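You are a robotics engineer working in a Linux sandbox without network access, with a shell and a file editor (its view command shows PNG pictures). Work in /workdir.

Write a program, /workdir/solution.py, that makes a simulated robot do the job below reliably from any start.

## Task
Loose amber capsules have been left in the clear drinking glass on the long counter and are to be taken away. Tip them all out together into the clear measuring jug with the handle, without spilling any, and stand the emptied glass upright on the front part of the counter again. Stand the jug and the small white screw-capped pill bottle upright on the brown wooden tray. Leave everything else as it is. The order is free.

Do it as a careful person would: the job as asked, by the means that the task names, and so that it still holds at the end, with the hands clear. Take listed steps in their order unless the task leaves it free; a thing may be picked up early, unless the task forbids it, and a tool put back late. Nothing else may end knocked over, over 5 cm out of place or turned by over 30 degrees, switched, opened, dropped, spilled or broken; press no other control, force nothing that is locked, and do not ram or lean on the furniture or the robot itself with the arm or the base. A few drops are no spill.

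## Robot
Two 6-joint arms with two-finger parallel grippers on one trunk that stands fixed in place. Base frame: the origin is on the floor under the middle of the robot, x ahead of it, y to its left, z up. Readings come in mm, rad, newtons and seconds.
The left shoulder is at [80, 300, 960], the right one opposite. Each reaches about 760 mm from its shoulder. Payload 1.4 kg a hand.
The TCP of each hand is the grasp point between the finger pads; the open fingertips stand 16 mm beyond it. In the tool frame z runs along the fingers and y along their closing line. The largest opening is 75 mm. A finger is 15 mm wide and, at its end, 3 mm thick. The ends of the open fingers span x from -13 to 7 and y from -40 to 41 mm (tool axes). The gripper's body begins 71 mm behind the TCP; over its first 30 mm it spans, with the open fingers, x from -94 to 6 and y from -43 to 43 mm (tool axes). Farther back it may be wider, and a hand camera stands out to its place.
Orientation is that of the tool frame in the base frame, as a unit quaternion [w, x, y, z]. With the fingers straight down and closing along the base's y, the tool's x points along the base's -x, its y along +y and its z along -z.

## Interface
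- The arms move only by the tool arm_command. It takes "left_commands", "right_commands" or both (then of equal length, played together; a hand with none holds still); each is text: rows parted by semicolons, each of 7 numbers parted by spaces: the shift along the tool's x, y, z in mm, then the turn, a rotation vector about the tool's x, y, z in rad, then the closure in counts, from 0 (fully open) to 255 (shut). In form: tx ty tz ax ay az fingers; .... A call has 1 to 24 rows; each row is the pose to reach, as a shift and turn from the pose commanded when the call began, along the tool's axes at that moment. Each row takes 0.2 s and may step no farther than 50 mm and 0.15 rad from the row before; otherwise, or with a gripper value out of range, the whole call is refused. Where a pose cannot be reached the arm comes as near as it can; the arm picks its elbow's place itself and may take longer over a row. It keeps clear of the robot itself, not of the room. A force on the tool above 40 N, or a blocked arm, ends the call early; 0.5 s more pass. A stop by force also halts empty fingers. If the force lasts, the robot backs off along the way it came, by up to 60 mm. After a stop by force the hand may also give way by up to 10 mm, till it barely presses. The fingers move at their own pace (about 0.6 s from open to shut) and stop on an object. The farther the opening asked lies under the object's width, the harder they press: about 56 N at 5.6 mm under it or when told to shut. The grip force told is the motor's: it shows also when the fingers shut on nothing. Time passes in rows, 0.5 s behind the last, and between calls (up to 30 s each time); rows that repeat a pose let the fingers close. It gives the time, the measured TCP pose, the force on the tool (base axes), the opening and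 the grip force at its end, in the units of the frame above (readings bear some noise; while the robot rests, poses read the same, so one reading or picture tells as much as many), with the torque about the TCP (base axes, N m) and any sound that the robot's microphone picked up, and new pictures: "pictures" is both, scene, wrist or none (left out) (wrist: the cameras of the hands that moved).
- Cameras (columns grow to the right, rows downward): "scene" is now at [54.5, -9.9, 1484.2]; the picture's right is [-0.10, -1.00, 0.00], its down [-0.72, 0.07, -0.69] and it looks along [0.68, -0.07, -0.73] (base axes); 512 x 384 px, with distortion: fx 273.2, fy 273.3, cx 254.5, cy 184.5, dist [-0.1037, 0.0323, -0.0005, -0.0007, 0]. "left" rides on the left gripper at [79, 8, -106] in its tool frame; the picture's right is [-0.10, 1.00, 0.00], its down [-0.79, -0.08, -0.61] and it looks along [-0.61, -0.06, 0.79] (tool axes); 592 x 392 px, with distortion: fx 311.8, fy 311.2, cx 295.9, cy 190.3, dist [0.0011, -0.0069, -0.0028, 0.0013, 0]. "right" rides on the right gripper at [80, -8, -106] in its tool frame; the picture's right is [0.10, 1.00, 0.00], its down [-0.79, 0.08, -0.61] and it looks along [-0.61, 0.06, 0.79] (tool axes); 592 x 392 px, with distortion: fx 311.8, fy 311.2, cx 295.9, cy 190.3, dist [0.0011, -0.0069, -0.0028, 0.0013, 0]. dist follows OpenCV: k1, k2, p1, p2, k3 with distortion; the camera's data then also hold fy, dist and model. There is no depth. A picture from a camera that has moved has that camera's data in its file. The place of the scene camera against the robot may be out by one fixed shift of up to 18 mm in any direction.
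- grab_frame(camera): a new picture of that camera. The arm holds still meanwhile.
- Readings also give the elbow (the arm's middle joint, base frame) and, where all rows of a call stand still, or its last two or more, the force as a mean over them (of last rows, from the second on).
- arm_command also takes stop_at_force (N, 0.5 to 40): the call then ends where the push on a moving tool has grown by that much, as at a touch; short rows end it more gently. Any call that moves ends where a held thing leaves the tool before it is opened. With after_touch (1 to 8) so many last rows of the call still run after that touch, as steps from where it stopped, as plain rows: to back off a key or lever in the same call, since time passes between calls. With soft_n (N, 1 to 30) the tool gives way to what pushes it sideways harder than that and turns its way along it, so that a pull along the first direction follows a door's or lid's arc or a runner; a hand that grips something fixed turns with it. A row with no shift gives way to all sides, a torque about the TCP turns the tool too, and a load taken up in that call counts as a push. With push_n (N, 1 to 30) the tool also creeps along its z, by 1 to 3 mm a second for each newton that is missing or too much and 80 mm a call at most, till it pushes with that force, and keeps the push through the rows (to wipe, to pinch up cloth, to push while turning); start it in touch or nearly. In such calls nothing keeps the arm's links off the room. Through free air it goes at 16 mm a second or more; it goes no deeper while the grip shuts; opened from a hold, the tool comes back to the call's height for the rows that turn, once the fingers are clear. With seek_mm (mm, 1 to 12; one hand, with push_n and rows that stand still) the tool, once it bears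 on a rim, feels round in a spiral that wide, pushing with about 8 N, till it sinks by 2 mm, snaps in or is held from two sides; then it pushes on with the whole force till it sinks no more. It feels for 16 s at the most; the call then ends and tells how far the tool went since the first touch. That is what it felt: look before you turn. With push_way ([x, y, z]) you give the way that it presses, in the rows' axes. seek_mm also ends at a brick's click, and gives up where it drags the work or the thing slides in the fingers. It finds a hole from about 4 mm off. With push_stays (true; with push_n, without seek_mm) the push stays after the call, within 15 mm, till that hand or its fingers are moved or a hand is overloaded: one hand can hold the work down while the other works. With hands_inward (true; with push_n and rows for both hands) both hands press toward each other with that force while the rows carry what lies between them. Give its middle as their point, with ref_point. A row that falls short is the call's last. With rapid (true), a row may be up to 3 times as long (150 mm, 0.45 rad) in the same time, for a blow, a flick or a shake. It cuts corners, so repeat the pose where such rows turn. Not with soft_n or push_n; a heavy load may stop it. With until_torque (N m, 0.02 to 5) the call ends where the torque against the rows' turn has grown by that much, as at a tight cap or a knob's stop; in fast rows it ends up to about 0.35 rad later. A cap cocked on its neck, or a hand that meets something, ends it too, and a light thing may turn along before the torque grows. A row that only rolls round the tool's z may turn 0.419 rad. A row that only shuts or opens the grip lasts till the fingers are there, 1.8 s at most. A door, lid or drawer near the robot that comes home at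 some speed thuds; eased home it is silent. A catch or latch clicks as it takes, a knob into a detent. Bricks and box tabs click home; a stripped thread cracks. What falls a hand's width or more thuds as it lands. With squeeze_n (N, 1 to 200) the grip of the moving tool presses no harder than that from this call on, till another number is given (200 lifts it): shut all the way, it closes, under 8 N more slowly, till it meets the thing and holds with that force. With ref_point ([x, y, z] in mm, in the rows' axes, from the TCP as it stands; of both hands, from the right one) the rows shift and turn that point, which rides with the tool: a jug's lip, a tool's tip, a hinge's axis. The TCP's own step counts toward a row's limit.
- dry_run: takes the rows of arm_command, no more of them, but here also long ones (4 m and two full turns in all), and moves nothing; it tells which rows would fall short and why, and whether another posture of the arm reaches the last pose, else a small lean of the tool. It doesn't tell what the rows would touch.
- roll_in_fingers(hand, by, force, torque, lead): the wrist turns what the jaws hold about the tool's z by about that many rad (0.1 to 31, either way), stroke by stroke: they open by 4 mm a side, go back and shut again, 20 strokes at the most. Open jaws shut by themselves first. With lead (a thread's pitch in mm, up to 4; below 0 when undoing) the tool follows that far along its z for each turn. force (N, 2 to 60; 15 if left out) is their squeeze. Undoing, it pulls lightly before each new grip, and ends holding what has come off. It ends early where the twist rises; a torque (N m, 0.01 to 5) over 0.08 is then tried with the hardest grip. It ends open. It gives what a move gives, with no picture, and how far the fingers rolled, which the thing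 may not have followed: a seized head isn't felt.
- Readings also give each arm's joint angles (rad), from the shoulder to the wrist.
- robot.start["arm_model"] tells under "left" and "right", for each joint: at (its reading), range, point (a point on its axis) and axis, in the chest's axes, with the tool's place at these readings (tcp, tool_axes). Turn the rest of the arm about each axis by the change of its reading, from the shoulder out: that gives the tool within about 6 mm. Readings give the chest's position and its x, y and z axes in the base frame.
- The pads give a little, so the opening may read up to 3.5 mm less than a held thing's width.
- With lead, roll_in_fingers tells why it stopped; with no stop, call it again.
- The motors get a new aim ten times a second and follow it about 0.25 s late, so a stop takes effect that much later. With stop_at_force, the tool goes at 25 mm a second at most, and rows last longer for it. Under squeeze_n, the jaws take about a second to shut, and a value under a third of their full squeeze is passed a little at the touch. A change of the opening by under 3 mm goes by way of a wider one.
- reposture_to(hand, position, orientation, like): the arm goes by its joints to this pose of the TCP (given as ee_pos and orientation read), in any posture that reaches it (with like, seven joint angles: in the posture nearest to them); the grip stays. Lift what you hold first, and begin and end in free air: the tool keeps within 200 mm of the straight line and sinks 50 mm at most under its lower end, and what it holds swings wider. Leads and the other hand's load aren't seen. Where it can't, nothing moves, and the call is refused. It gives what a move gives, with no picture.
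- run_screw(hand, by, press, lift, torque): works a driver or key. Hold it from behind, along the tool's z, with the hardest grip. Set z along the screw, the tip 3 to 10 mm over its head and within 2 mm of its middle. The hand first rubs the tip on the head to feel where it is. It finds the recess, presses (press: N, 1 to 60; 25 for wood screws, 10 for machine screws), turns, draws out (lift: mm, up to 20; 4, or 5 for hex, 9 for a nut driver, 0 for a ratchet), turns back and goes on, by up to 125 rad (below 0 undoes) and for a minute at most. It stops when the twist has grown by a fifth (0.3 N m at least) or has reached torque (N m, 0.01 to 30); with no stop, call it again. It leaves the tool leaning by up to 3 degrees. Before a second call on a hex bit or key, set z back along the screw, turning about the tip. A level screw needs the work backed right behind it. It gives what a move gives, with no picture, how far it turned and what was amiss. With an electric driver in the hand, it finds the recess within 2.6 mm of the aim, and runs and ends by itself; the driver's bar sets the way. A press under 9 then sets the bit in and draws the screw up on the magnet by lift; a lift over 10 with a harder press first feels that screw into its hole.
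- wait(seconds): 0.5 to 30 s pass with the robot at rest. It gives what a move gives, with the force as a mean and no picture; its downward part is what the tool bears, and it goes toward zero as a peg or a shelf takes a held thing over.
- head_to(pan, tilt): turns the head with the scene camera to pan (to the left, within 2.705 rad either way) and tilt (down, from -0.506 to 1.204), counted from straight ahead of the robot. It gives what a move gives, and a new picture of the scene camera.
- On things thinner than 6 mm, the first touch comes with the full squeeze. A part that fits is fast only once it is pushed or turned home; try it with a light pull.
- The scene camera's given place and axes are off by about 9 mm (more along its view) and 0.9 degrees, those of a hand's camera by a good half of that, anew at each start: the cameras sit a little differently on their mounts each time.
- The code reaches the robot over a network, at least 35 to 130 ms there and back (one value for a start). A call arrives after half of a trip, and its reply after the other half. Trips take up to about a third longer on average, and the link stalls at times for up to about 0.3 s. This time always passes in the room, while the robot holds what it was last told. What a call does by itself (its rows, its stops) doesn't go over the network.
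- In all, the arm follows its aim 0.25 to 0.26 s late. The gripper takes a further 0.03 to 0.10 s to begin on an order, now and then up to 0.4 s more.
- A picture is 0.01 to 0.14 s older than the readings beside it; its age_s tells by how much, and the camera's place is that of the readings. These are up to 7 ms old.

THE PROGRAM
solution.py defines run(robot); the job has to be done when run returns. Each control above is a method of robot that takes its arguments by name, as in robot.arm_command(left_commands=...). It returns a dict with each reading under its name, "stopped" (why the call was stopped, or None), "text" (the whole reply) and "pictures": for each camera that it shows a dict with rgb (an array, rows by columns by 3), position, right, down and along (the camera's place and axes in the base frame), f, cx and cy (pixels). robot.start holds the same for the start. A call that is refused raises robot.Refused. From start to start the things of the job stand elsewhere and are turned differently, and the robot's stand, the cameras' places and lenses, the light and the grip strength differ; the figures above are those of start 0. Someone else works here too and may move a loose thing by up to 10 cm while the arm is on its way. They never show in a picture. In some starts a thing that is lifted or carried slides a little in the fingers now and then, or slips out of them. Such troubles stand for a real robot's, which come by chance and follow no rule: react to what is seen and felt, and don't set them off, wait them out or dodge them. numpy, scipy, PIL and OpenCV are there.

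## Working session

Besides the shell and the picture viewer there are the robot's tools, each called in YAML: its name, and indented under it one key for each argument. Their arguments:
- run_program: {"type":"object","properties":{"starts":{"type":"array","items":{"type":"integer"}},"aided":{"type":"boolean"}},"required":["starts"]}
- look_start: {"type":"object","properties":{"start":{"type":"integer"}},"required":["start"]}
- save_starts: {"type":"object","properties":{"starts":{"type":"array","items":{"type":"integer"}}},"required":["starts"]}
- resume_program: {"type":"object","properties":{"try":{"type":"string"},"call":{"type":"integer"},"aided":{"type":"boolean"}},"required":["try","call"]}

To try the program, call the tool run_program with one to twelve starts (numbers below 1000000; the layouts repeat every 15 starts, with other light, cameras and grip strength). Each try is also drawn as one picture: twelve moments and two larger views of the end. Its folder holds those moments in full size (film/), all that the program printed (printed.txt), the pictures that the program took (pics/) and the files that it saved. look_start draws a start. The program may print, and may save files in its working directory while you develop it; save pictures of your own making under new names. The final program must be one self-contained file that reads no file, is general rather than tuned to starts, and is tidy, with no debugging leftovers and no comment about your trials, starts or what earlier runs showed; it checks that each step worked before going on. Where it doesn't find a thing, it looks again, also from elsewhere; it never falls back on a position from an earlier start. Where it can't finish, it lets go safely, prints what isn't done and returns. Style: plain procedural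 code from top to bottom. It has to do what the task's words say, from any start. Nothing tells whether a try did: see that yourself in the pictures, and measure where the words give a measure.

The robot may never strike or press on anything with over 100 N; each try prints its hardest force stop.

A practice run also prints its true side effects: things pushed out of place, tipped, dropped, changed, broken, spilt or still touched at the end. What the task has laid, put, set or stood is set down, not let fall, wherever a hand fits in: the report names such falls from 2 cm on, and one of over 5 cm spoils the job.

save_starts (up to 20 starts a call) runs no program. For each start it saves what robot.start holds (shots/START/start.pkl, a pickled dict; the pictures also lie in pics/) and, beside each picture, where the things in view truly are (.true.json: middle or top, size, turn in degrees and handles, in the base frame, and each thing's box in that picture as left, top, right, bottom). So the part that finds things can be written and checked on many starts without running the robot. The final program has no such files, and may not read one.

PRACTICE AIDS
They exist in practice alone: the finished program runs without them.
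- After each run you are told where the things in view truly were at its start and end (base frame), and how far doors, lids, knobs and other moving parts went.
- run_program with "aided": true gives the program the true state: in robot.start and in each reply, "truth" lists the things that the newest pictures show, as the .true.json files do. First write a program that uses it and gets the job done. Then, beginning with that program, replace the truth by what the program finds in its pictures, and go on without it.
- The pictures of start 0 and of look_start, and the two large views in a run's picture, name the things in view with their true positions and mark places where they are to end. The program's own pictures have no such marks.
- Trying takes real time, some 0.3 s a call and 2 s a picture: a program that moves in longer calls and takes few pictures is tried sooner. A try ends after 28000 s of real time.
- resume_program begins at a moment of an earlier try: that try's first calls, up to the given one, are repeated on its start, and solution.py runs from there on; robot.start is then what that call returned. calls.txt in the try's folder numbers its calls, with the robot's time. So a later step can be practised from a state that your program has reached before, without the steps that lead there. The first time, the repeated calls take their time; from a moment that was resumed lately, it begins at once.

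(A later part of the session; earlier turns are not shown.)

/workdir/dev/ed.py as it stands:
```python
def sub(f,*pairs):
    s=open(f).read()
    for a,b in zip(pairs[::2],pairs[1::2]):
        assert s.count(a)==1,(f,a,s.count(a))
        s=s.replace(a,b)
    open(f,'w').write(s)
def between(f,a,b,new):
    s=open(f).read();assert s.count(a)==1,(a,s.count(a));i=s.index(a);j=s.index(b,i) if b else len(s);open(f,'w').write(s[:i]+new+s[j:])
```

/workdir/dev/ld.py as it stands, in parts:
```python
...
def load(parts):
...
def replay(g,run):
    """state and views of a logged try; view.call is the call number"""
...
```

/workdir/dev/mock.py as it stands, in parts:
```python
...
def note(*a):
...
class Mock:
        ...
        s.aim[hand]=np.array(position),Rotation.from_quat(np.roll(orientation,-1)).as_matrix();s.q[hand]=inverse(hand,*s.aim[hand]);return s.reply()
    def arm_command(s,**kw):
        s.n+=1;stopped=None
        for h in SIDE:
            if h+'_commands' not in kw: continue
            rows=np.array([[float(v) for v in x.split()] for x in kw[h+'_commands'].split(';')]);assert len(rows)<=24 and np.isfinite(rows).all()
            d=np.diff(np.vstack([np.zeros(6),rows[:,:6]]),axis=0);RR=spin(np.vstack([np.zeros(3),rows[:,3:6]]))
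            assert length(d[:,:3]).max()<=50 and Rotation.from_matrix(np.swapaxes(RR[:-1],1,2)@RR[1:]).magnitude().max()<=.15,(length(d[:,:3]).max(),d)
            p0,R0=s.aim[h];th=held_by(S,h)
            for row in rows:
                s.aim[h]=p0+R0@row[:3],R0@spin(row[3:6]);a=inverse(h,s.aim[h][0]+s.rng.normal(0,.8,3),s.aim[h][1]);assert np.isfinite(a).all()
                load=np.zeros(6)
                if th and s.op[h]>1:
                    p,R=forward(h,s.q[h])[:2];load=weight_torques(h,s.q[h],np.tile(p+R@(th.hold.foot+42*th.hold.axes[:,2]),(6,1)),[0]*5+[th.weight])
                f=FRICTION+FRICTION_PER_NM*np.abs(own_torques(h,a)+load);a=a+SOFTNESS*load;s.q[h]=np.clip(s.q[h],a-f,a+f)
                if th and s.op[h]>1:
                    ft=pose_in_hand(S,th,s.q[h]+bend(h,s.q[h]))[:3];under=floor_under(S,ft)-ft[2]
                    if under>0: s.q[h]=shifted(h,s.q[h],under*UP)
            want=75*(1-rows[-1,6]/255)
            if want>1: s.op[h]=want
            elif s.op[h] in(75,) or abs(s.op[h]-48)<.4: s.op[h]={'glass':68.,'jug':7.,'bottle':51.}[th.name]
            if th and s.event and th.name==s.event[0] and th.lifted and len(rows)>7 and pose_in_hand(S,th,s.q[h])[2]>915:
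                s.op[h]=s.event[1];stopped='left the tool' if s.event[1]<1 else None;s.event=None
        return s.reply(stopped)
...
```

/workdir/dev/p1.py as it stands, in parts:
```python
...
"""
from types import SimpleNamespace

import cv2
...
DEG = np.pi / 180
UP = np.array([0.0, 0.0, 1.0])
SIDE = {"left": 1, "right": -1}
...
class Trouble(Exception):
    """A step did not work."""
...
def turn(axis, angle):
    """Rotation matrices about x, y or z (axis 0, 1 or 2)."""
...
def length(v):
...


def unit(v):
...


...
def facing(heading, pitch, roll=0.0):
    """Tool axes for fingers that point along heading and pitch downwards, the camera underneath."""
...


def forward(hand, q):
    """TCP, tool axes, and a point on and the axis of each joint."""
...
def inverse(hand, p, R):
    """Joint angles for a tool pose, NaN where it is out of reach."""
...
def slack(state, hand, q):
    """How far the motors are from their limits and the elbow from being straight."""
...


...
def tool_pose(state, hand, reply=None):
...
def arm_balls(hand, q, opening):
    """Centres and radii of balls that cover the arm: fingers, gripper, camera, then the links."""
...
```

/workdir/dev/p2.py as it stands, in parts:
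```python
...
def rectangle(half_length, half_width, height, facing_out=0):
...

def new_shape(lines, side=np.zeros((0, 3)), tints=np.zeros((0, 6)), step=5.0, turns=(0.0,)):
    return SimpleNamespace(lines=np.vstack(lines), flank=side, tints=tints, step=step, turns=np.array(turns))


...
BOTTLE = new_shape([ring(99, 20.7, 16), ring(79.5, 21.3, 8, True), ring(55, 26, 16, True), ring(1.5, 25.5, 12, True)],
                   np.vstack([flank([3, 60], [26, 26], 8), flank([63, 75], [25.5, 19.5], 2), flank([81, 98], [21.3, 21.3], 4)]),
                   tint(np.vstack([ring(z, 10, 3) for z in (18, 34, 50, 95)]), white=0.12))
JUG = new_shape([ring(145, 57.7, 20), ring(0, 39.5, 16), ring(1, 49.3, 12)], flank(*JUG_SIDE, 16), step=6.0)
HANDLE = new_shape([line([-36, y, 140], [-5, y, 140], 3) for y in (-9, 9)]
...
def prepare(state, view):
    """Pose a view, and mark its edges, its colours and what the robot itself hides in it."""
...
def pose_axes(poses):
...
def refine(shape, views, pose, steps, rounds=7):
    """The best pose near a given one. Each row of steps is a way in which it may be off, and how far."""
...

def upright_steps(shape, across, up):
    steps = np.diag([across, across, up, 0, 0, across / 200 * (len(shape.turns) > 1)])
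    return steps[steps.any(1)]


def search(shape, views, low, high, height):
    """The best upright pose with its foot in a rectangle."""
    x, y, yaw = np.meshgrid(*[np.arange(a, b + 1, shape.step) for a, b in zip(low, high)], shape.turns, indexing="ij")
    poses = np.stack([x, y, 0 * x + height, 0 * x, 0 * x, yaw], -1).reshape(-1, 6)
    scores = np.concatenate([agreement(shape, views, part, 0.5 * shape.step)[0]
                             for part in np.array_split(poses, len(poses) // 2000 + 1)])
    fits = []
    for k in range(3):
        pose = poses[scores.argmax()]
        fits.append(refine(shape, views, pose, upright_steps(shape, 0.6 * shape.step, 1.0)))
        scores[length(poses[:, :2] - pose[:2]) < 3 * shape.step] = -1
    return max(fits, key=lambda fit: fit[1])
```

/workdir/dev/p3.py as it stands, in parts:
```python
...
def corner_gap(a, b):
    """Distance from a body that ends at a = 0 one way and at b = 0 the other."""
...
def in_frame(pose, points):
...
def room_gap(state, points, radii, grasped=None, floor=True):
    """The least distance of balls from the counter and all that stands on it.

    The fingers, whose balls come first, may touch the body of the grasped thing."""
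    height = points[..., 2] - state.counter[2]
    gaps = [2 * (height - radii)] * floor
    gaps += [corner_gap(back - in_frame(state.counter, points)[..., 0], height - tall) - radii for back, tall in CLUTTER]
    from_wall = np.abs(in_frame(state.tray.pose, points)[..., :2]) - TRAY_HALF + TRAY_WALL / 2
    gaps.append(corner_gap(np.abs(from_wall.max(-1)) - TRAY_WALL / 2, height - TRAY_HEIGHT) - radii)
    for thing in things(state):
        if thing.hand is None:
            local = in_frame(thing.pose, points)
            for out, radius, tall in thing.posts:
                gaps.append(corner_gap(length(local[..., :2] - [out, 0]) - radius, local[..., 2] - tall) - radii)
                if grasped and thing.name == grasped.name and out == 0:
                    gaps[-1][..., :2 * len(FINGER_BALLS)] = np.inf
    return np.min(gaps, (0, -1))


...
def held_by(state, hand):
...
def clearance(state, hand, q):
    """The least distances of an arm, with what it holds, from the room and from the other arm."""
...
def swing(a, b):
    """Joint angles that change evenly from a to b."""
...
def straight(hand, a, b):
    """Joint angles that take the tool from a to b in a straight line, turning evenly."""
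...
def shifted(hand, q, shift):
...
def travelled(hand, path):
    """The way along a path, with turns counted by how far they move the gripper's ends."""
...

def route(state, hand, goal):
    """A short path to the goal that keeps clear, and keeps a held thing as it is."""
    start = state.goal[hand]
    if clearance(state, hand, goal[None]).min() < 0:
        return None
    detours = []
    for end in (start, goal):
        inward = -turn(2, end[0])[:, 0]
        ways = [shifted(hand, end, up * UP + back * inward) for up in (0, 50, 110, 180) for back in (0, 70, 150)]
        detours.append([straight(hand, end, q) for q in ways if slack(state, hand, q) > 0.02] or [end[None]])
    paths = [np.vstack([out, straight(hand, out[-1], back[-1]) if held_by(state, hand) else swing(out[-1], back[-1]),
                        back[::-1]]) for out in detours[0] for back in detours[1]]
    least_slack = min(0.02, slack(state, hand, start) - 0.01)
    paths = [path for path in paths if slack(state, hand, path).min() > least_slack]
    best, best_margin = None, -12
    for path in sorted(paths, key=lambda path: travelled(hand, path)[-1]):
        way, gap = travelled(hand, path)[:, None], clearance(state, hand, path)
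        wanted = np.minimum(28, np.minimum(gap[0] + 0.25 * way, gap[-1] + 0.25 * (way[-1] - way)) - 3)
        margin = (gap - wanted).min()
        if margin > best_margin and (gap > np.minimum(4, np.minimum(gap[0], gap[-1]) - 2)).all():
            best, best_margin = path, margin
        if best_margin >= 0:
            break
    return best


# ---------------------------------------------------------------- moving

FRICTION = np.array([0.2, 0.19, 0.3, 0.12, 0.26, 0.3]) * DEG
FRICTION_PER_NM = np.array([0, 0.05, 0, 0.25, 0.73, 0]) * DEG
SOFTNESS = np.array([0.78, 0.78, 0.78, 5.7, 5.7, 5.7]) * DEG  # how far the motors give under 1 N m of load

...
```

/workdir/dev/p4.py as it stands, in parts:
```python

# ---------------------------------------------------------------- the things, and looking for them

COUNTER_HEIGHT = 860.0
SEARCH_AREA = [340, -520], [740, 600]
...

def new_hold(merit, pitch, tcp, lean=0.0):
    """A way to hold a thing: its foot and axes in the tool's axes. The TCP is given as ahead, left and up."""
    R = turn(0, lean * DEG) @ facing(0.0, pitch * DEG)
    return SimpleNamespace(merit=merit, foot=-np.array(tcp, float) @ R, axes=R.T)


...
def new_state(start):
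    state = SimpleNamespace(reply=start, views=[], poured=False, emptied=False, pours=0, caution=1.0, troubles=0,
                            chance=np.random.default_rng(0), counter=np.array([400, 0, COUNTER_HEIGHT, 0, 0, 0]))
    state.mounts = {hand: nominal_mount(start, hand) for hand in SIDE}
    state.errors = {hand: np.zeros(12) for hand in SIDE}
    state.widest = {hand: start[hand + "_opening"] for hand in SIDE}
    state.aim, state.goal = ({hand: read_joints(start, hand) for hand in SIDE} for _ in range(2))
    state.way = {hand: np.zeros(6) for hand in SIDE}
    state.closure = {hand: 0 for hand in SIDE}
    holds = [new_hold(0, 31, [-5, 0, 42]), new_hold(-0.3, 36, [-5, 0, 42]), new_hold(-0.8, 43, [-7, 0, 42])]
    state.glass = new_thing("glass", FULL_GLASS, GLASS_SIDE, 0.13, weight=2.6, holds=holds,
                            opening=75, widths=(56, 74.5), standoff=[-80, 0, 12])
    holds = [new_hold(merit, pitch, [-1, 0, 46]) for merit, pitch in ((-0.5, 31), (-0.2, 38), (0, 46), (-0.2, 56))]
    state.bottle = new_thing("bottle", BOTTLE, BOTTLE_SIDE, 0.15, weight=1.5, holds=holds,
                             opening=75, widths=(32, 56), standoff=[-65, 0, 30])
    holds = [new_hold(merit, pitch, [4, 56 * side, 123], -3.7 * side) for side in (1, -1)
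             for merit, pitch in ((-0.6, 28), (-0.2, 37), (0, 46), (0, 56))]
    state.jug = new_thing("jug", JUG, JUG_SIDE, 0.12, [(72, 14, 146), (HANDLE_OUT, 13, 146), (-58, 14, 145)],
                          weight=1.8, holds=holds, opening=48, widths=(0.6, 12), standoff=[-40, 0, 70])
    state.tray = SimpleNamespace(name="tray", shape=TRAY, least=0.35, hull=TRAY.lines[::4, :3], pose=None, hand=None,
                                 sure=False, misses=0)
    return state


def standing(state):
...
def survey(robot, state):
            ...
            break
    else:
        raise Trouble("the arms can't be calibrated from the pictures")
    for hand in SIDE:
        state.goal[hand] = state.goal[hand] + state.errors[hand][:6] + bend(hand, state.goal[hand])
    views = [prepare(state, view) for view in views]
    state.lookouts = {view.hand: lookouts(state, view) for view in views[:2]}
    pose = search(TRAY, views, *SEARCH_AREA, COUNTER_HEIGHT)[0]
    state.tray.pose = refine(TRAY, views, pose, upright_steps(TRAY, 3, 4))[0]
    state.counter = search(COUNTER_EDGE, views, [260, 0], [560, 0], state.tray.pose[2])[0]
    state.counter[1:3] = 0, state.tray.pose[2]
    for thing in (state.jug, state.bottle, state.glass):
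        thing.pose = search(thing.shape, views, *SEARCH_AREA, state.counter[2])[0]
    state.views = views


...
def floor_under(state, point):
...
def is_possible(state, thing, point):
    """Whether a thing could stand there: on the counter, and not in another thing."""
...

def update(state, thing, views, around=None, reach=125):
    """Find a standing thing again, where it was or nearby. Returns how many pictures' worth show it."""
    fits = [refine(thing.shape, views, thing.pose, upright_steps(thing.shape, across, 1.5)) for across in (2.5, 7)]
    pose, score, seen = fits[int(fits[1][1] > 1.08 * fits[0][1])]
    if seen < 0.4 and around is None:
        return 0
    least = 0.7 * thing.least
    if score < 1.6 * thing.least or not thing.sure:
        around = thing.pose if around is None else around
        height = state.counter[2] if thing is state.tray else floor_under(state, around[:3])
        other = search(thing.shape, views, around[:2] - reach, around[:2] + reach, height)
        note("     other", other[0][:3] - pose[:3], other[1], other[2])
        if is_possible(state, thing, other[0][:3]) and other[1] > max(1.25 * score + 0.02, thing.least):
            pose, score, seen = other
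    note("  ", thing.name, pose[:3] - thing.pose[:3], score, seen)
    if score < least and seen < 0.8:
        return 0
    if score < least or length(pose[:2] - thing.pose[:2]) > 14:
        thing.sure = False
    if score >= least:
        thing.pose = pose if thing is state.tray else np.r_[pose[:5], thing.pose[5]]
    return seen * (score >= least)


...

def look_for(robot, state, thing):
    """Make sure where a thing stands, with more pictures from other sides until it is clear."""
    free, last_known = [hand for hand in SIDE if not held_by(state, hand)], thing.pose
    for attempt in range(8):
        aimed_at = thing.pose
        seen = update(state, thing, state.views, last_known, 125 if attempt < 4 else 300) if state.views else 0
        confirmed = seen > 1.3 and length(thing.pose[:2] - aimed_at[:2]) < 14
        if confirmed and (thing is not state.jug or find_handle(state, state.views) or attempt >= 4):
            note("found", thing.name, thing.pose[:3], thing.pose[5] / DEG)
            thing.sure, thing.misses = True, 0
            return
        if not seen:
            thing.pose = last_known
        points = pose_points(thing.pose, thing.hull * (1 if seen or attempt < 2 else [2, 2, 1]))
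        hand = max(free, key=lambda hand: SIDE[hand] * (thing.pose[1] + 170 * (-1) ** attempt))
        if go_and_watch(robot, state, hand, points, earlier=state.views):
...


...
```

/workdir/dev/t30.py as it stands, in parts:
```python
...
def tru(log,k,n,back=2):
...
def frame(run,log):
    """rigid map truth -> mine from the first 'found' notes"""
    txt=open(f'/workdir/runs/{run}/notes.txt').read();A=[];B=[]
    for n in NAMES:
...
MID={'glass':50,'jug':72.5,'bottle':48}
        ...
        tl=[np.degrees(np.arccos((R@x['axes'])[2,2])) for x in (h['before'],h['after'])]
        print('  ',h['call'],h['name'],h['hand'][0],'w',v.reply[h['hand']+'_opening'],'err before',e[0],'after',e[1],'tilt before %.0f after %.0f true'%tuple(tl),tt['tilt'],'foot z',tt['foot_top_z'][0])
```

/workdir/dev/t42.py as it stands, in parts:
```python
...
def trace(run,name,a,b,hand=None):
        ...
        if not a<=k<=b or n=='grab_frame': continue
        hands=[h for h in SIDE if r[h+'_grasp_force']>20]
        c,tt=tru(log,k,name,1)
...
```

View /workdir/tmp/m.png

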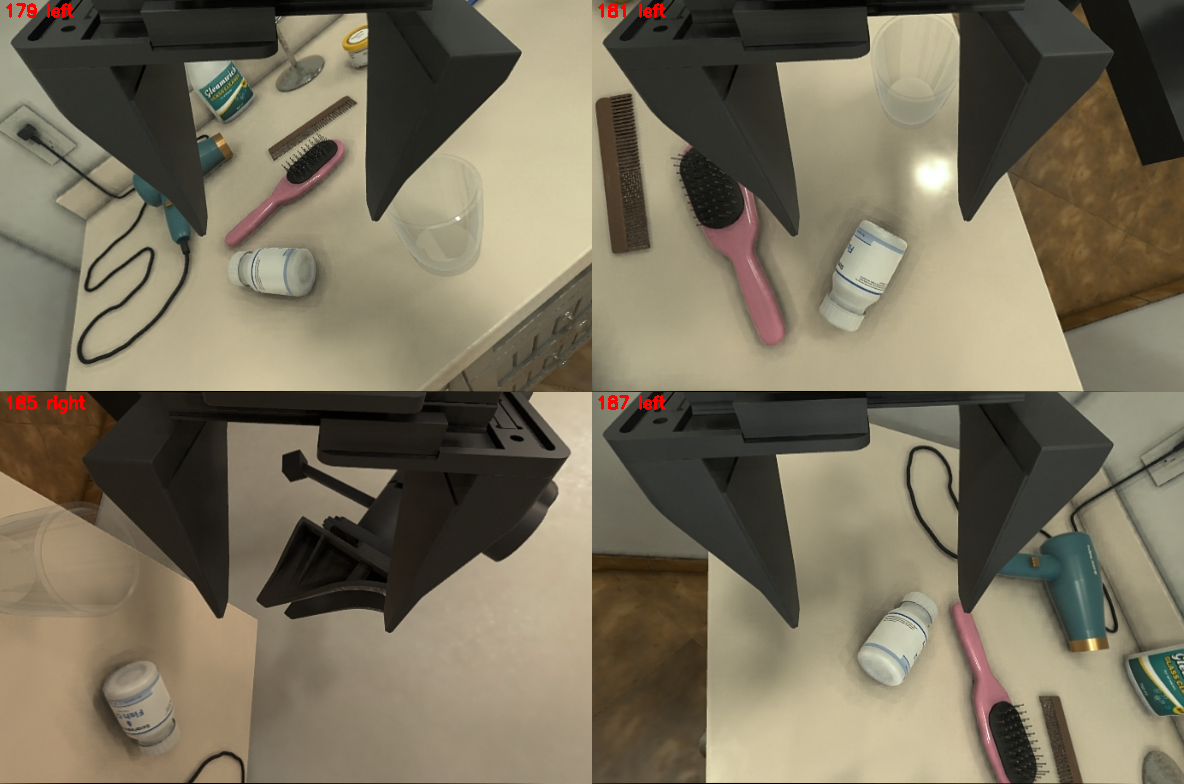

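```bash
cd /workdir/dev; cat t40.py; cat > t44.py <<'EOF'
from ld import *
load('1234')
S,V,log=replay(globals(),'010_start114')
S.counter=np.array([420,0,860,0,0,0.]);S.tray.pose=np.array([480,-900,860,0,0,1.57])
S.glass.pose=np.array([500,1500,860,0,0,0.]);S.jug.pose=np.array([500,-1500,860,0,0,0.]);S.bottle.hand='left'
S.errors={h:np.zeros(12) for h in SIDE}
def floor_gap(hand,q,opening):
    c,r=arm_balls(hand,q,opening);p,R=forward(hand,q)[:2]
    tips=p[:,None]+np.array([[x,s*(opening/2+y),16] for x in(-9,5) for s in(1,-1) for y in (0,3)])@np.swapaxes(R,1,2)
    g=c[...,2]-860-r;g[:,[0,1,9,10]]=99
    return tips[...,2].min(1)-860,g.min(1)
holds=[]
for h in (44,88):
  for roll in (0,180):
    for pitch in (-45,-30,-15,0,10,20,30,40,50):
        R=facing(0.,pitch*DEG,roll*DEG);holds.append(SimpleNamespace(h=h,roll=roll,pitch=pitch,R=R,tcp=np.array([-4,0,h])))
# upright puts
gx,gy,gh,gl=np.meshgrid(np.arange(495,620,30),np.arange(-150,451,60),np.arange(0,360,10)*DEG,np.array([0,5,10,15])*DEG)
gx,gy,gh,gl=[a.ravel() for a in (gx,gy,gh,gl)]
for H in holds:
    A=turn(2,gh)@turn(1,gl);foot=np.c_[gx,gy,860+26*np.sin(gl)]
    q=inverse('left',foot+A@H.tcp,A@H.R);q2=inverse('left',foot+A@H.tcp+A@[-50,0,25.],A@H.R);ok=np.minimum(slack(S,'left',q),slack(S,'left',q2))>3*DEG
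    H.put=99
    if ok.any():
        t,g=floor_gap('left',q[ok],75);good=g>3
        if good.any(): H.put=gl[ok][good].min()/DEG
    print(H.h,H.roll,H.pitch,H.put,end=' | ')
print()
for x in (440,480,520,560,600,640):
  for y in (420,300,150,0):
    row=''
    for psi in np.arange(0,360,15)*DEG:
        best=0
        for hand in SIDE:
          for H in holds:
            gam=np.arange(-35,36,5)*DEG;A=turn(2,psi)@turn(1,np.pi/2)@turn(2,gam);foot=np.array([x,y,886.])-48*turn(2,psi)[:,0]
            op=66 if H.h<60 else 58
            q=inverse(hand,foot+A@H.tcp,A@H.R);q2=inverse(hand,foot+A@H.tcp+45*UP,A@H.R);ok=np.minimum(slack(S,hand,q),slack(S,hand,q2))>2*DEG
            if ok.any():
                t,g=floor_gap(hand,q[ok],op)
                if ((t>0)&(g>3)).any(): best=max(best,3 if H.put<=5 else 2 if H.put<=15 else 1)
        row+='.-o#'[best]
    print(x,y,row)
EOF
python3 t44.py
```

```text
from t16 import *
for s in range(15):
    S=scene(s);S.glass.liked=S.glass.pose[:3];p=plan_pick(S,S.glass)
    if p is None: print(s,None);continue
    path=plan_pour(S,p.hand,p.hold)[0];S.glass.hand,S.glass.hold,S.glass.lifted=p.hand,p.hold,True;S.goal[p.hand]=path[0]
    A=motor_aims(S,p.hand,path);print(s,p.hand,'aim end',A[-1]/DEG,'least room %.1f'%(np.minimum(A-JOINT_LOW,JOINT_HIGH-A).min()/DEG),'ff',(A-path)[-1]/DEG)
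44 0 -45 99 | 44 0 -30 99 | 44 0 -15 99 | 44 0 0 99 | 44 0 10 99 | 44 0 20 10.0 | 44 0 30 0.0 | 44 0 40 0.0 | 44 0 50 0.0 | 44 180 -45 99 | 44 180 -30 99 | 44 180 -15 99 | 44 180 0 99 | 44 180 10 99 | 44 180 20 14.999999999999998 | 44 180 30 10.0 | 44 180 40 0.0 | 44 180 50 0.0 | 88 0 -45 99 | 88 0 -30 99 | 88 0 -15 99 | 88 0 0 10.0 | 88 0 10 0.0 | 88 0 20 0.0 | 88 0 30 0.0 | 88 0 40 0.0 | 88 0 50 0.0 | 88 180 -45 99 | 88 180 -30 99 | 88 180 -15 99 | 88 180 0 10.0 | 88 180 10 5.0 | 88 180 20 0.0 | 88 180 30 0.0 | 88 180 40 0.0 | 88 180 50 0.0 | 
440 420 o-oo####################
440 300 oo#####################o
440 150 o#####################o-
440 0 -o#####################o
480 420 ---o###################o
480 300 --o###################o-
480 150 -o###################---
480 0 --o###################o-
520 420 ----o#################o-
520 300 ---o#################o--
520 150 --o#################----
520 0 ---###################--
560 420 -----o###############o--
560 300 ----o###############o---
560 150 ---o################----
560 0 ---o#################o--
600 420 ------###############---
600 300 -----###############----
600 150 ----###############-----
600 0 -----###############----
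640 420 ------o############o----
640 300 -----o#############o----
640 150 ------###########-------
640 0 ------#############-----
```

```bash
cd /workdir/dev; for k in 1 2 3 4; do cp p$k.py p$k.bak; done; python3 - <<'EOF'
from ed import *
sub('p2.py',
'''def new_shape(lines, side=np.zeros((0, 3)), tints=np.zeros((0, 6)), step=5.0, turns=(0.0,)):
    return SimpleNamespace(lines=np.vstack(lines), flank=side, tints=tints, step=step, turns=np.array(turns))
''','''def new_shape(lines, side=np.zeros((0, 3)), tints=np.zeros((0, 6)), step=5.0, turns=(0.0,), lying=0.0):
    """What shows of a thing, and how to search for it. If it is on its side, lying is the height of its axis."""
    return SimpleNamespace(lines=np.vstack(lines), flank=side, tints=tints, step=step, turns=np.array(turns),
                           lying=lying)
''',
'''JUG = new_shape(''','''LYING_BOTTLE = new_shape([BOTTLE.lines], BOTTLE.flank, BOTTLE.tints, 9.0, np.arange(0, 360, 15) * DEG, 26.0)
JUG = new_shape(''',
'''def upright_steps(shape, across, up):
    steps = np.diag([across, across, up, 0, 0, across / 200 * (len(shape.turns) > 1)])
    return steps[steps.any(1)]
''','''def resting_steps(shape, across, up):
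    """The ways in which the pose of a thing on the counter may be off."""
    turns = [across / 70, 0] if shape.lying else [0, across / 200 * (len(shape.turns) > 1)]
    steps = np.diag([across, across, up, 0, *turns])
    return steps[steps.any(1)]
''',
'''    """The best upright pose with its foot in a rectangle."""
    x, y, yaw = np.meshgrid(*[np.arange(a, b + 1, shape.step) for a, b in zip(low, high)], shape.turns, indexing="ij")
    poses = np.stack([x, y, 0 * x + height, 0 * x, 0 * x, yaw], -1).reshape(-1, 6)
''','''    """The best pose on a floor of that height, with the foot in a rectangle."""
    x, y, yaw = np.meshgrid(*[np.arange(a, b + 1, shape.step) for a, b in zip(low, high)], shape.turns, indexing="ij")
    angles = [0 * x + np.pi / 2, yaw, 0 * x] if shape.lying else [0 * x, 0 * x, yaw]
    poses = np.stack([x, y, 0 * x + height + shape.lying, *angles], -1).reshape(-1, 6)
''',
'refine(shape, views, pose, upright_steps(','refine(shape, views, pose, resting_steps(')
s=open('p4.py').read().replace('upright_steps','resting_steps');open('p4.py','w').write(s)
EOF
cat > t45.py <<'EOF'
from t30 import *
run='010_start114';S,V,log=replay(globals(),run);f,yaw,t,res=frame(run,log)
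V=[prepare(S,v) for v in V if 177<v.call<212]
c=f(np.array([541,442,886.]));print(c)
for group in [[v] for v in V]+[V[:2],V[2:4],V[:5]]:
    t0=time.time();a=search(BOTTLE,group,c[:2]-125,c[:2]+125,S.counter[2]);b=search(LYING_BOTTLE,group,c[:2]-125,c[:2]+125,S.counter[2])
    ax=pose_axes(b[0])[:,2];flip=b[0].copy();flip[:3]+=99*ax;flip[4]+=np.pi;fl=refine(LYING_BOTTLE,group,flip,resting_steps(LYING_BOTTLE,4,1))
    print([v.call for v in group],'stand %.2f lie %.2f flip %.2f seen %.1f'%(a[1],b[1],fl[1],b[2]),b[0][:3]+48*ax-c,'%.0f'%(np.arctan2(ax[1],ax[0])/DEG),'%.1fs'%(time.time()-t0))
# standing bottle: lying hypothesis
S,V,log=replay(globals(),run);c=f(np.array([539,404,860.]))
V=[prepare(S,v) for v in V if v.call<157]
for v in V:
    a=search(BOTTLE,[v],c[:2]-30,c[:2]+30,S.counter[2])
    if a[2]>0.8: print(v.call,'stand %.2f lie %.2f'%(a[1],search(LYING_BOTTLE,[v],c[:2]-125,c[:2]+125,S.counter[2])[1]),end=' | ')
EOF
python3 t45.py
```

```text
[ 523.0  455.0  886.0]
[179] stand 0.19 lie 0.40 flip 0.28 seen 1.0 [-1.0 -2.1 -0.7] 45 1.1s
[181] stand 0.30 lie 0.41 flip 0.30 seen 1.0 [ 0.7 -3.1  0.0] 45 1.0s
[185] stand 0.10 lie 0.30 flip 0.18 seen 1.0 [-7.2 -1.0 -0.5] 45 1.0s
[187] stand 0.23 lie 0.38 flip 0.26 seen 1.0 [ 0.2  1.0 -1.0] 46 1.0s
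[189] stand 0.29 lie 0.41 flip 0.33 seen 1.0 [-0.1  0.2 -0.3] 45 1.2s
[193] stand 0.09 lie 0.29 flip 0.18 seen 1.0 [-6.5 -1.1 -0.9] 45 1.2s
[195] stand 0.22 lie 0.38 flip 0.25 seen 1.0 [ 0.8  0.6 -0.7] 45 1.2s
[198] stand 0.10 lie 0.30 flip 0.19 seen 1.0 [-5.5 -1.2 -1.1] 45 1.2s
[200] stand 0.22 lie 0.38 flip 0.26 seen 1.0 [-0.1  0.6 -0.6] 46 1.0s
[203] stand 0.09 lie 0.30 flip 0.19 seen 1.0 [-5.4 -1.4 -1.0] 45 1.0s
[205] stand 0.25 lie 0.40 flip 0.25 seen 1.0 [-0.7  0.9 -0.4] 45 1.1s
[208] stand 0.15 lie 0.34 flip 0.31 seen 1.0 [-5.6 -0.4 -1.1] 46 1.2s
[210] stand 0.18 lie 0.29 flip 0.28 seen 1.0 [14.9 -5.3 -1.1] 33 1.3s
[211] stand 0.15 lie 0.32 flip 0.29 seen 1.0 [-2.1  2.3 -1.0] 46 1.2s
[179, 181] stand 0.19 lie 0.38 flip 0.28 seen 2.0 [ 0.6 -2.4 -1.9] 45 2.1s
[185, 187] stand 0.14 lie 0.29 flip 0.21 seen 2.0 [-1.8  0.7  1.8] 45 2.0s
[179, 181, 185, 187, 189] stand 0.16 lie 0.28 flip 0.21 seen 5.0 [ 0.3  0.3 -0.2] 45 5.0s
5 stand 0.43 lie 0.29 | 9 stand 0.25 lie 0.25 | 11 stand 0.39 lie 0.25 | 14 stand 0.44 lie 0.27 | 17 stand 0.39 lie 0.23 | 27 stand 0.44 lie 0.27 | 33 stand 0.33 lie 0.15 | 35 stand 0.34 lie 0.24 | 36 stand 0.34 lie 0.15 | 42 stand 0.30 lie 0.14 | 45 stand 0.32 lie 0.14 | 46 stand 0.39 lie 0.27 | 61 stand 0.44 lie 0.23 | 73 stand 0.36 lie 0.22 | 97 stand 0.36 lie 0.23 | 98 stand 0.38 lie 0.19 | 114 stand 0.44 lie 0.24 | 117 stand 0.27 lie 0.17 | 125 stand 0.27 lie 0.19 | 153 stand 0.35 lie 0.16 | 155 stand 0.30 lie 0.17 | 156 stand 0.33 lie 0.29 | 
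```

```bash
cd /workdir/dev; cat > t46.py <<'EOF'
# true hold at grasp and its later changes, for all grasps in runs
from t30 import *
import os
for run in sys.argv[1:]:
    S,V,log=replay(globals(),run);f,yaw,t,res=frame(run,log);txt=open(f'/workdir/runs/{run}/notes.txt').read()
    out=[]
    for m in re.finditer(r'pick (\w+) (\w+)[^\n]*\n(?:(?!#\d+ pick)[^\n]*\n)*?#(\d+)   width',txt):
        name,h,k0=m.group(1),m.group(2),int(m.group(3));W=[];B=None
        for k in range(k0,len(log)):
            n,kw,r=log[k-1]
            if n!='arm_command': continue
            if r[h+'_grasp_force']<20 or r[h+'_opening']<0.3: break
            c,tt=tru(log,k,name,1)
            if c is None or (tt['tilt']>10 and name=='glass'): continue
            p,R=tool_pose(S,h,r);v=(f(c)-p)@R
            if B is None: B=np.array([unit(R[:,2]*[1,1,0]),np.cross(UP,unit(R[:,2]*[1,1,0])),UP])@R
            W.append(-v@B.T+[0,0,MID[name]])
        if W: out.append('%s %s%s'%(name[0],W[0][[0,2]].round().astype(int),'' if length(W[-1]-W[0])<7 else '->%s'%W[-1][[0,2]].round().astype(int)))
    print(run,' '.join(out))
EOF
python3 t46.py $(cd ../runs; ls -d 008_* 009_* 010_*) 2>&1 | tail -40
```

```text
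008_start0 g [-11  41] j [   4  121] b [-5 43]
008_start3 g [-13  38] j [   4  118] b [-6 48] b [-1 41]->[  3  47]
008_start4 g [-13  41]->[-22  37] j [   3  123] b [-4 50]->[   9  102]
008_start5 g [-12  41] j [   3  121]
008_start7 g [-8 40] j [ -1 124]->[-11 120] b [-6 48]
008_start8 g [-15  42]->[-14  53] j [   1  125]->[ -7 125] b [-7 44]
009_start10 g [-7 34] j [   7  119]->[   1  118] b [-3 37]->[-9 41]
009_start11 g [-8 39]->[-14  31] j [   0  122] b [-4 45]
009_start12 g [-7 40] j [   1  124]->[ -9 124] b [-4 48] b [  1  47]
009_start14 g [-8 39] g [-5 41] j [   5  125] b [-2 46]
009_start2 g [-6 35] j [  12  120] b [  0  39]
009_start4 g [-6 37] j [   7  114] b [-3 46] b [  1  44]
009_start5 g [-7 38] j [   3  120] b [-5 41]
009_start6 g [-7 38] j [   4  121] b [-1 47] b [-2 41]
010_start103 g [-6 37] j [  10  118] b [-1 41]
010_start104 g [-7 40] j [   5  120] b [-3 45]
010_start105 g [-8 38] j [   3  120] b [-3 43]
010_start106 g [-8 39] j [   2  123] b [-7 43]
010_start107 g [-4 33] g [-6 34] j [   7  118] b [  0  42] b [  0  44]
010_start108 g [-9 35] j [   5  121] b [-3 43] b [  1  47]
010_start109 g [-7 38] j [   5  118] b [-4 46] b [  0  42]
010_start110 g [-8 36] j [   3  120]->[ -9 129] b [-4 44]
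010_start111 g [-6 37] g [-5 36] j [   1  121] b [  1  41] b [  0  42]
010_start112 g [-4 41] j [   1  118] b [-5 48]
010_start113 g [-6 42]->[-13  36]
010_start114 g [-8 40]->[-7 64] g [-9 39] j [   4  119]->[-13 137] b [-6 42]
```

```bash
cd /workdir/dev; python3 - <<'EOF'
from ed import *
sub('p3.py',
'''                gaps.append(corner_gap(length(local[..., :2] - [out, 0]) - radius, local[..., 2] - tall) - radii)
''','''                beyond = np.maximum(local[..., 2] - tall, -local[..., 2])
                gaps.append(corner_gap(length(local[..., :2] - [out, 0]) - radius, beyond) - radii)
''')
between('p3.py','def route(','\n\n# ------','''def route(state, hand, goal):
    """A short path to the goal that keeps clear. A held vessel stays level, and over the counter if it can."""
    start, thing = state.goal[hand], held_by(state, hand)
    if clearance(state, hand, goal[None]).min() < 0:
        return None
    detours = []
    for end in (start, goal):
        inward = -turn(2, end[0])[:, 0]
        ways = [shifted(hand, end, up * UP + back * inward) for up in (0, 50, 110, 180) for back in (0, 70, 150)]
        detours.append([straight(hand, end, q) for q in ways if slack(state, hand, q) > 0.02] or [end[None]])
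    choices = []
    for out, back in product(*detours):
        middles = [(0, straight(hand, out[-1], back[-1]))] if thing else []
        if thing is None or thing is state.bottle:
            middles.append((300, swing(out[-1], back[-1])))
        for cost, middle in middles:
            path = np.vstack([out, middle, back[::-1]])
            if slack(state, hand, path).min() > min(0.02, slack(state, hand, start) - 0.01):
                inside = in_frame(state.counter, forward(hand, path)[0])[:, 0].min() if thing else np.inf
                choices.append((cost + travelled(hand, path)[-1] + 4 * max(0, 70 - inside), path))
    best, best_margin = None, -12
    for cost, path in sorted(choices, key=lambda choice: choice[0]):
        way, gap = travelled(hand, path)[:, None], clearance(state, hand, path)
        wanted = np.minimum(28, np.minimum(gap[0] + 0.25 * way, gap[-1] + 0.25 * (way[-1] - way)) - 3)
        margin = (gap - wanted).min()
        if margin > best_margin and (gap > np.minimum(4, np.minimum(gap[0], gap[-1]) - 2)).all():
            best, best_margin = path, margin
        if best_margin >= 0:
            break
    return best
''')
sub('p1.py','from types import SimpleNamespace\n','from itertools import product\nfrom types import SimpleNamespace\n')

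sub('p4.py',
'''def new_hold(merit, pitch, tcp, lean=0.0):
    """A way to hold a thing: its foot and axes in the tool's axes. The TCP is given as ahead, left and up."""
    R = turn(0, lean * DEG) @ facing(0.0, pitch * DEG)
    return SimpleNamespace(merit=merit, foot=-np.array(tcp, float) @ R, axes=R.T)
''','''def new_hold(merit, pitch, tcp, lean=0.0, roll=0.0):
    """A way to hold a thing: its foot and axes in the tool's axes. The TCP is given as ahead, left and up."""
    R = turn(0, lean * DEG) @ facing(0.0, pitch * DEG, roll * DEG)
    return SimpleNamespace(merit=merit, foot=-np.array(tcp, float) @ R, axes=R.T)


GLASS_HOLDS = [new_hold(0, 31, [-1, 0, 44]), new_hold(-0.3, 36, [-2, 0, 44]), new_hold(-0.8, 43, [-5, 0, 44])]
JUG_HOLDS = [new_hold(merit, pitch, [4, 56 * side, 123], -3.7 * side) for side in (1, -1)
             for merit, pitch in ((-0.6, 28), (-0.2, 37), (0, 46), (0, 56))]
BOTTLE_HOLDS = [new_hold(merit, pitch, [1, 0, 45]) for merit, pitch in ((-0.5, 31), (-0.2, 38), (0, 46), (-0.2, 56))]
LYING_HOLDS = [new_hold(merit, pitch, [-2, 0, height], roll=roll) for roll in (0, 180)
               for merit, height, pitches in ((0, 44, (-45, -30, -15, 0, 22, 32, 42, 52)), (-1.5, 90, (12, 25, 40)))
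               for pitch in pitches]
''',
'''    holds = [new_hold(0, 31, [-5, 0, 42]), new_hold(-0.3, 36, [-5, 0, 42]), new_hold(-0.8, 43, [-7, 0, 42])]
''','',
'''weight=2.6, holds=holds,''','''weight=2.6, holds=GLASS_HOLDS,''',
'''    holds = [new_hold(merit, pitch, [-1, 0, 46]) for merit, pitch in ((-0.5, 31), (-0.2, 38), (0, 46), (-0.2, 56))]
''','','weight=1.5, holds=holds,','weight=1.5, holds=BOTTLE_HOLDS,',
'''    holds = [new_hold(merit, pitch, [4, 56 * side, 123], -3.7 * side) for side in (1, -1)
             for merit, pitch in ((-0.6, 28), (-0.2, 37), (0, 46), (0, 56))]
''','','weight=1.8, holds=holds,','weight=1.8, holds=JUG_HOLDS,')

between('p4.py','def update(','def look_for(','''def is_upright(pose):
    return pose_axes(pose)[2, 2] > 0.9


def update(state, thing, views, around=None, reach=125):
    """Find a thing again, where it was or nearby. Returns how many pictures' worth show it."""
    around = thing.pose if around is None else around
    height = state.counter[2] if thing is state.tray else floor_under(state, thing.pose[:3])
    shape = thing.shape if is_upright(thing.pose) else LYING_BOTTLE
    start = np.r_[thing.pose[:2], height + shape.lying, thing.pose[3:]]
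    fits = [refine(shape, views, start, resting_steps(shape, across, 1.5)) for across in (2.5, 7)]
    pose, score, seen = fits[int(fits[1][1] > 1.08 * fits[0][1])]
    if seen < 0.4 and around is thing.pose:
        return 0
    if score < 1.6 * thing.least or not thing.sure:
        for shape in [thing.shape] + [LYING_BOTTLE] * (thing is state.bottle):
            other = search(shape, views, around[:2] - reach, around[:2] + reach, height)
            note("     other", other[0][:3] - pose[:3], other[1], other[2])
            if is_possible(state, thing, other[0][:3]) and other[1] > max(1.2 * score + 0.02, thing.least):
                pose, score, seen = other
    note("  ", thing.name, pose[:3] - thing.pose[:3], score, seen)
    found = score >= 0.7 * thing.least
    if not found and seen < 0.8:
        return 0
    if not found or length(pose[:3] - thing.pose[:3]) > 14:
        thing.sure = False
    if found:
        thing.pose = pose if thing is state.tray else np.r_[pose[:5], thing.pose[5]]
    return seen * found


def notice(state, views, *needed):
    """See in new pictures whether things have moved. The needed ones must be where they were, and are measured anew."""
    state.views = views
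    for thing in standing(state):
        before = thing.pose
        if thing.misses < 2 and not update(state, thing, views) and thing in needed:
            thing.sure = False
        if thing.sure and thing not in needed:
            thing.pose = before
    for thing in needed:
        if not thing.sure:
            raise Trouble(f"the {thing.name} isn't seen where it was")


''')
EOF
grep -n "around" p4.py | head -20; grep -n "best_stance\|stance_angles\|\.heading" p4.py t16.py t21.py mock.py
```

```text
177:def update(state, thing, views, around=None, reach=125):
179:    around = thing.pose if around is None else around
185:    if seen < 0.4 and around is thing.pose:
189:            other = search(shape, views, around[:2] - reach, around[:2] + reach, height)
p4.py:260:def stance_angles(hand, thing, hold, foot, heading):
p4.py:268:def best_stance(state, hand, thing, hold, spots=None, heading=None):
p4.py:276:    q = stance_angles(hand, thing, hold, spots[:, :3], headings)
p4.py:377:    note("pick", thing.name, hand, plan.heading / DEG, plan.q[0] / DEG, plan.merit)
p4.py:378:    inward = -turn(2, plan.heading)[:, 0]
p4.py:390:    q = stance_angles(hand, thing, plan.hold, thing.pose[:3], plan.heading)
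p4.py:400:        note("  miss", (tool_pose(state, hand)[0] - forward(hand, goal)[0]) @ turn(2, plan.heading))
p4.py:409:    note("  width", state.reply[hand + "_opening"], "lift miss", (tool_pose(state, hand)[0] - forward(hand, q[3])[0]) @ turn(2, plan.heading))
p4.py:459:        plan = best_stance(state, hand, thing, thing.hold, spots[length(spots[:, :3] - plan.foot) < 18], plan.heading)
p4.py:472:    plan = best_stance(state, hand, thing, thing.hold, spots_for(state, thing))
p4.py:475:    note("put", thing.name, hand, plan.foot, plan.heading / DEG, plan.q[0] / DEG, plan.merit)
p4.py:614:            puts = {hand: best_stance(scene, hand, state.bottle, state.bottle.holds[1], tray_spots(state, state.bottle))
p4.py:625:            pick = best_stance(state, hand, thing, hold)
p4.py:629:            elif pick and (put := best_stance(state, hand, thing, hold_at(thing, hand, pick.q[0]), spots)):
t16.py:15:def d(p): return p and f"{p.hand[0]} hd{p.heading/DEG:.0f} pitch{np.degrees(np.arcsin(-p.hold.axes[2,2])):.0f} m{p.merit:.1f} @{p.foot[:2].round()}"
t16.py:23:        h=hold_at(S.jug,j.hand,j.q[0]);put=best_stance(S,j.hand,S.jug,h,sp);print('   jug',d(j),'->',d(put),'%.1fs'%(time.time()-t))
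t21.py:12:    j=plan_pick(S,S.jug);h=hold_at(S.jug,j.hand,j.q[0]);put=best_stance(S,j.hand,S.jug,h,spots_for(S,S.jug));print('J',d(j),'->',put.foot[:2].round(),end=' ')
```

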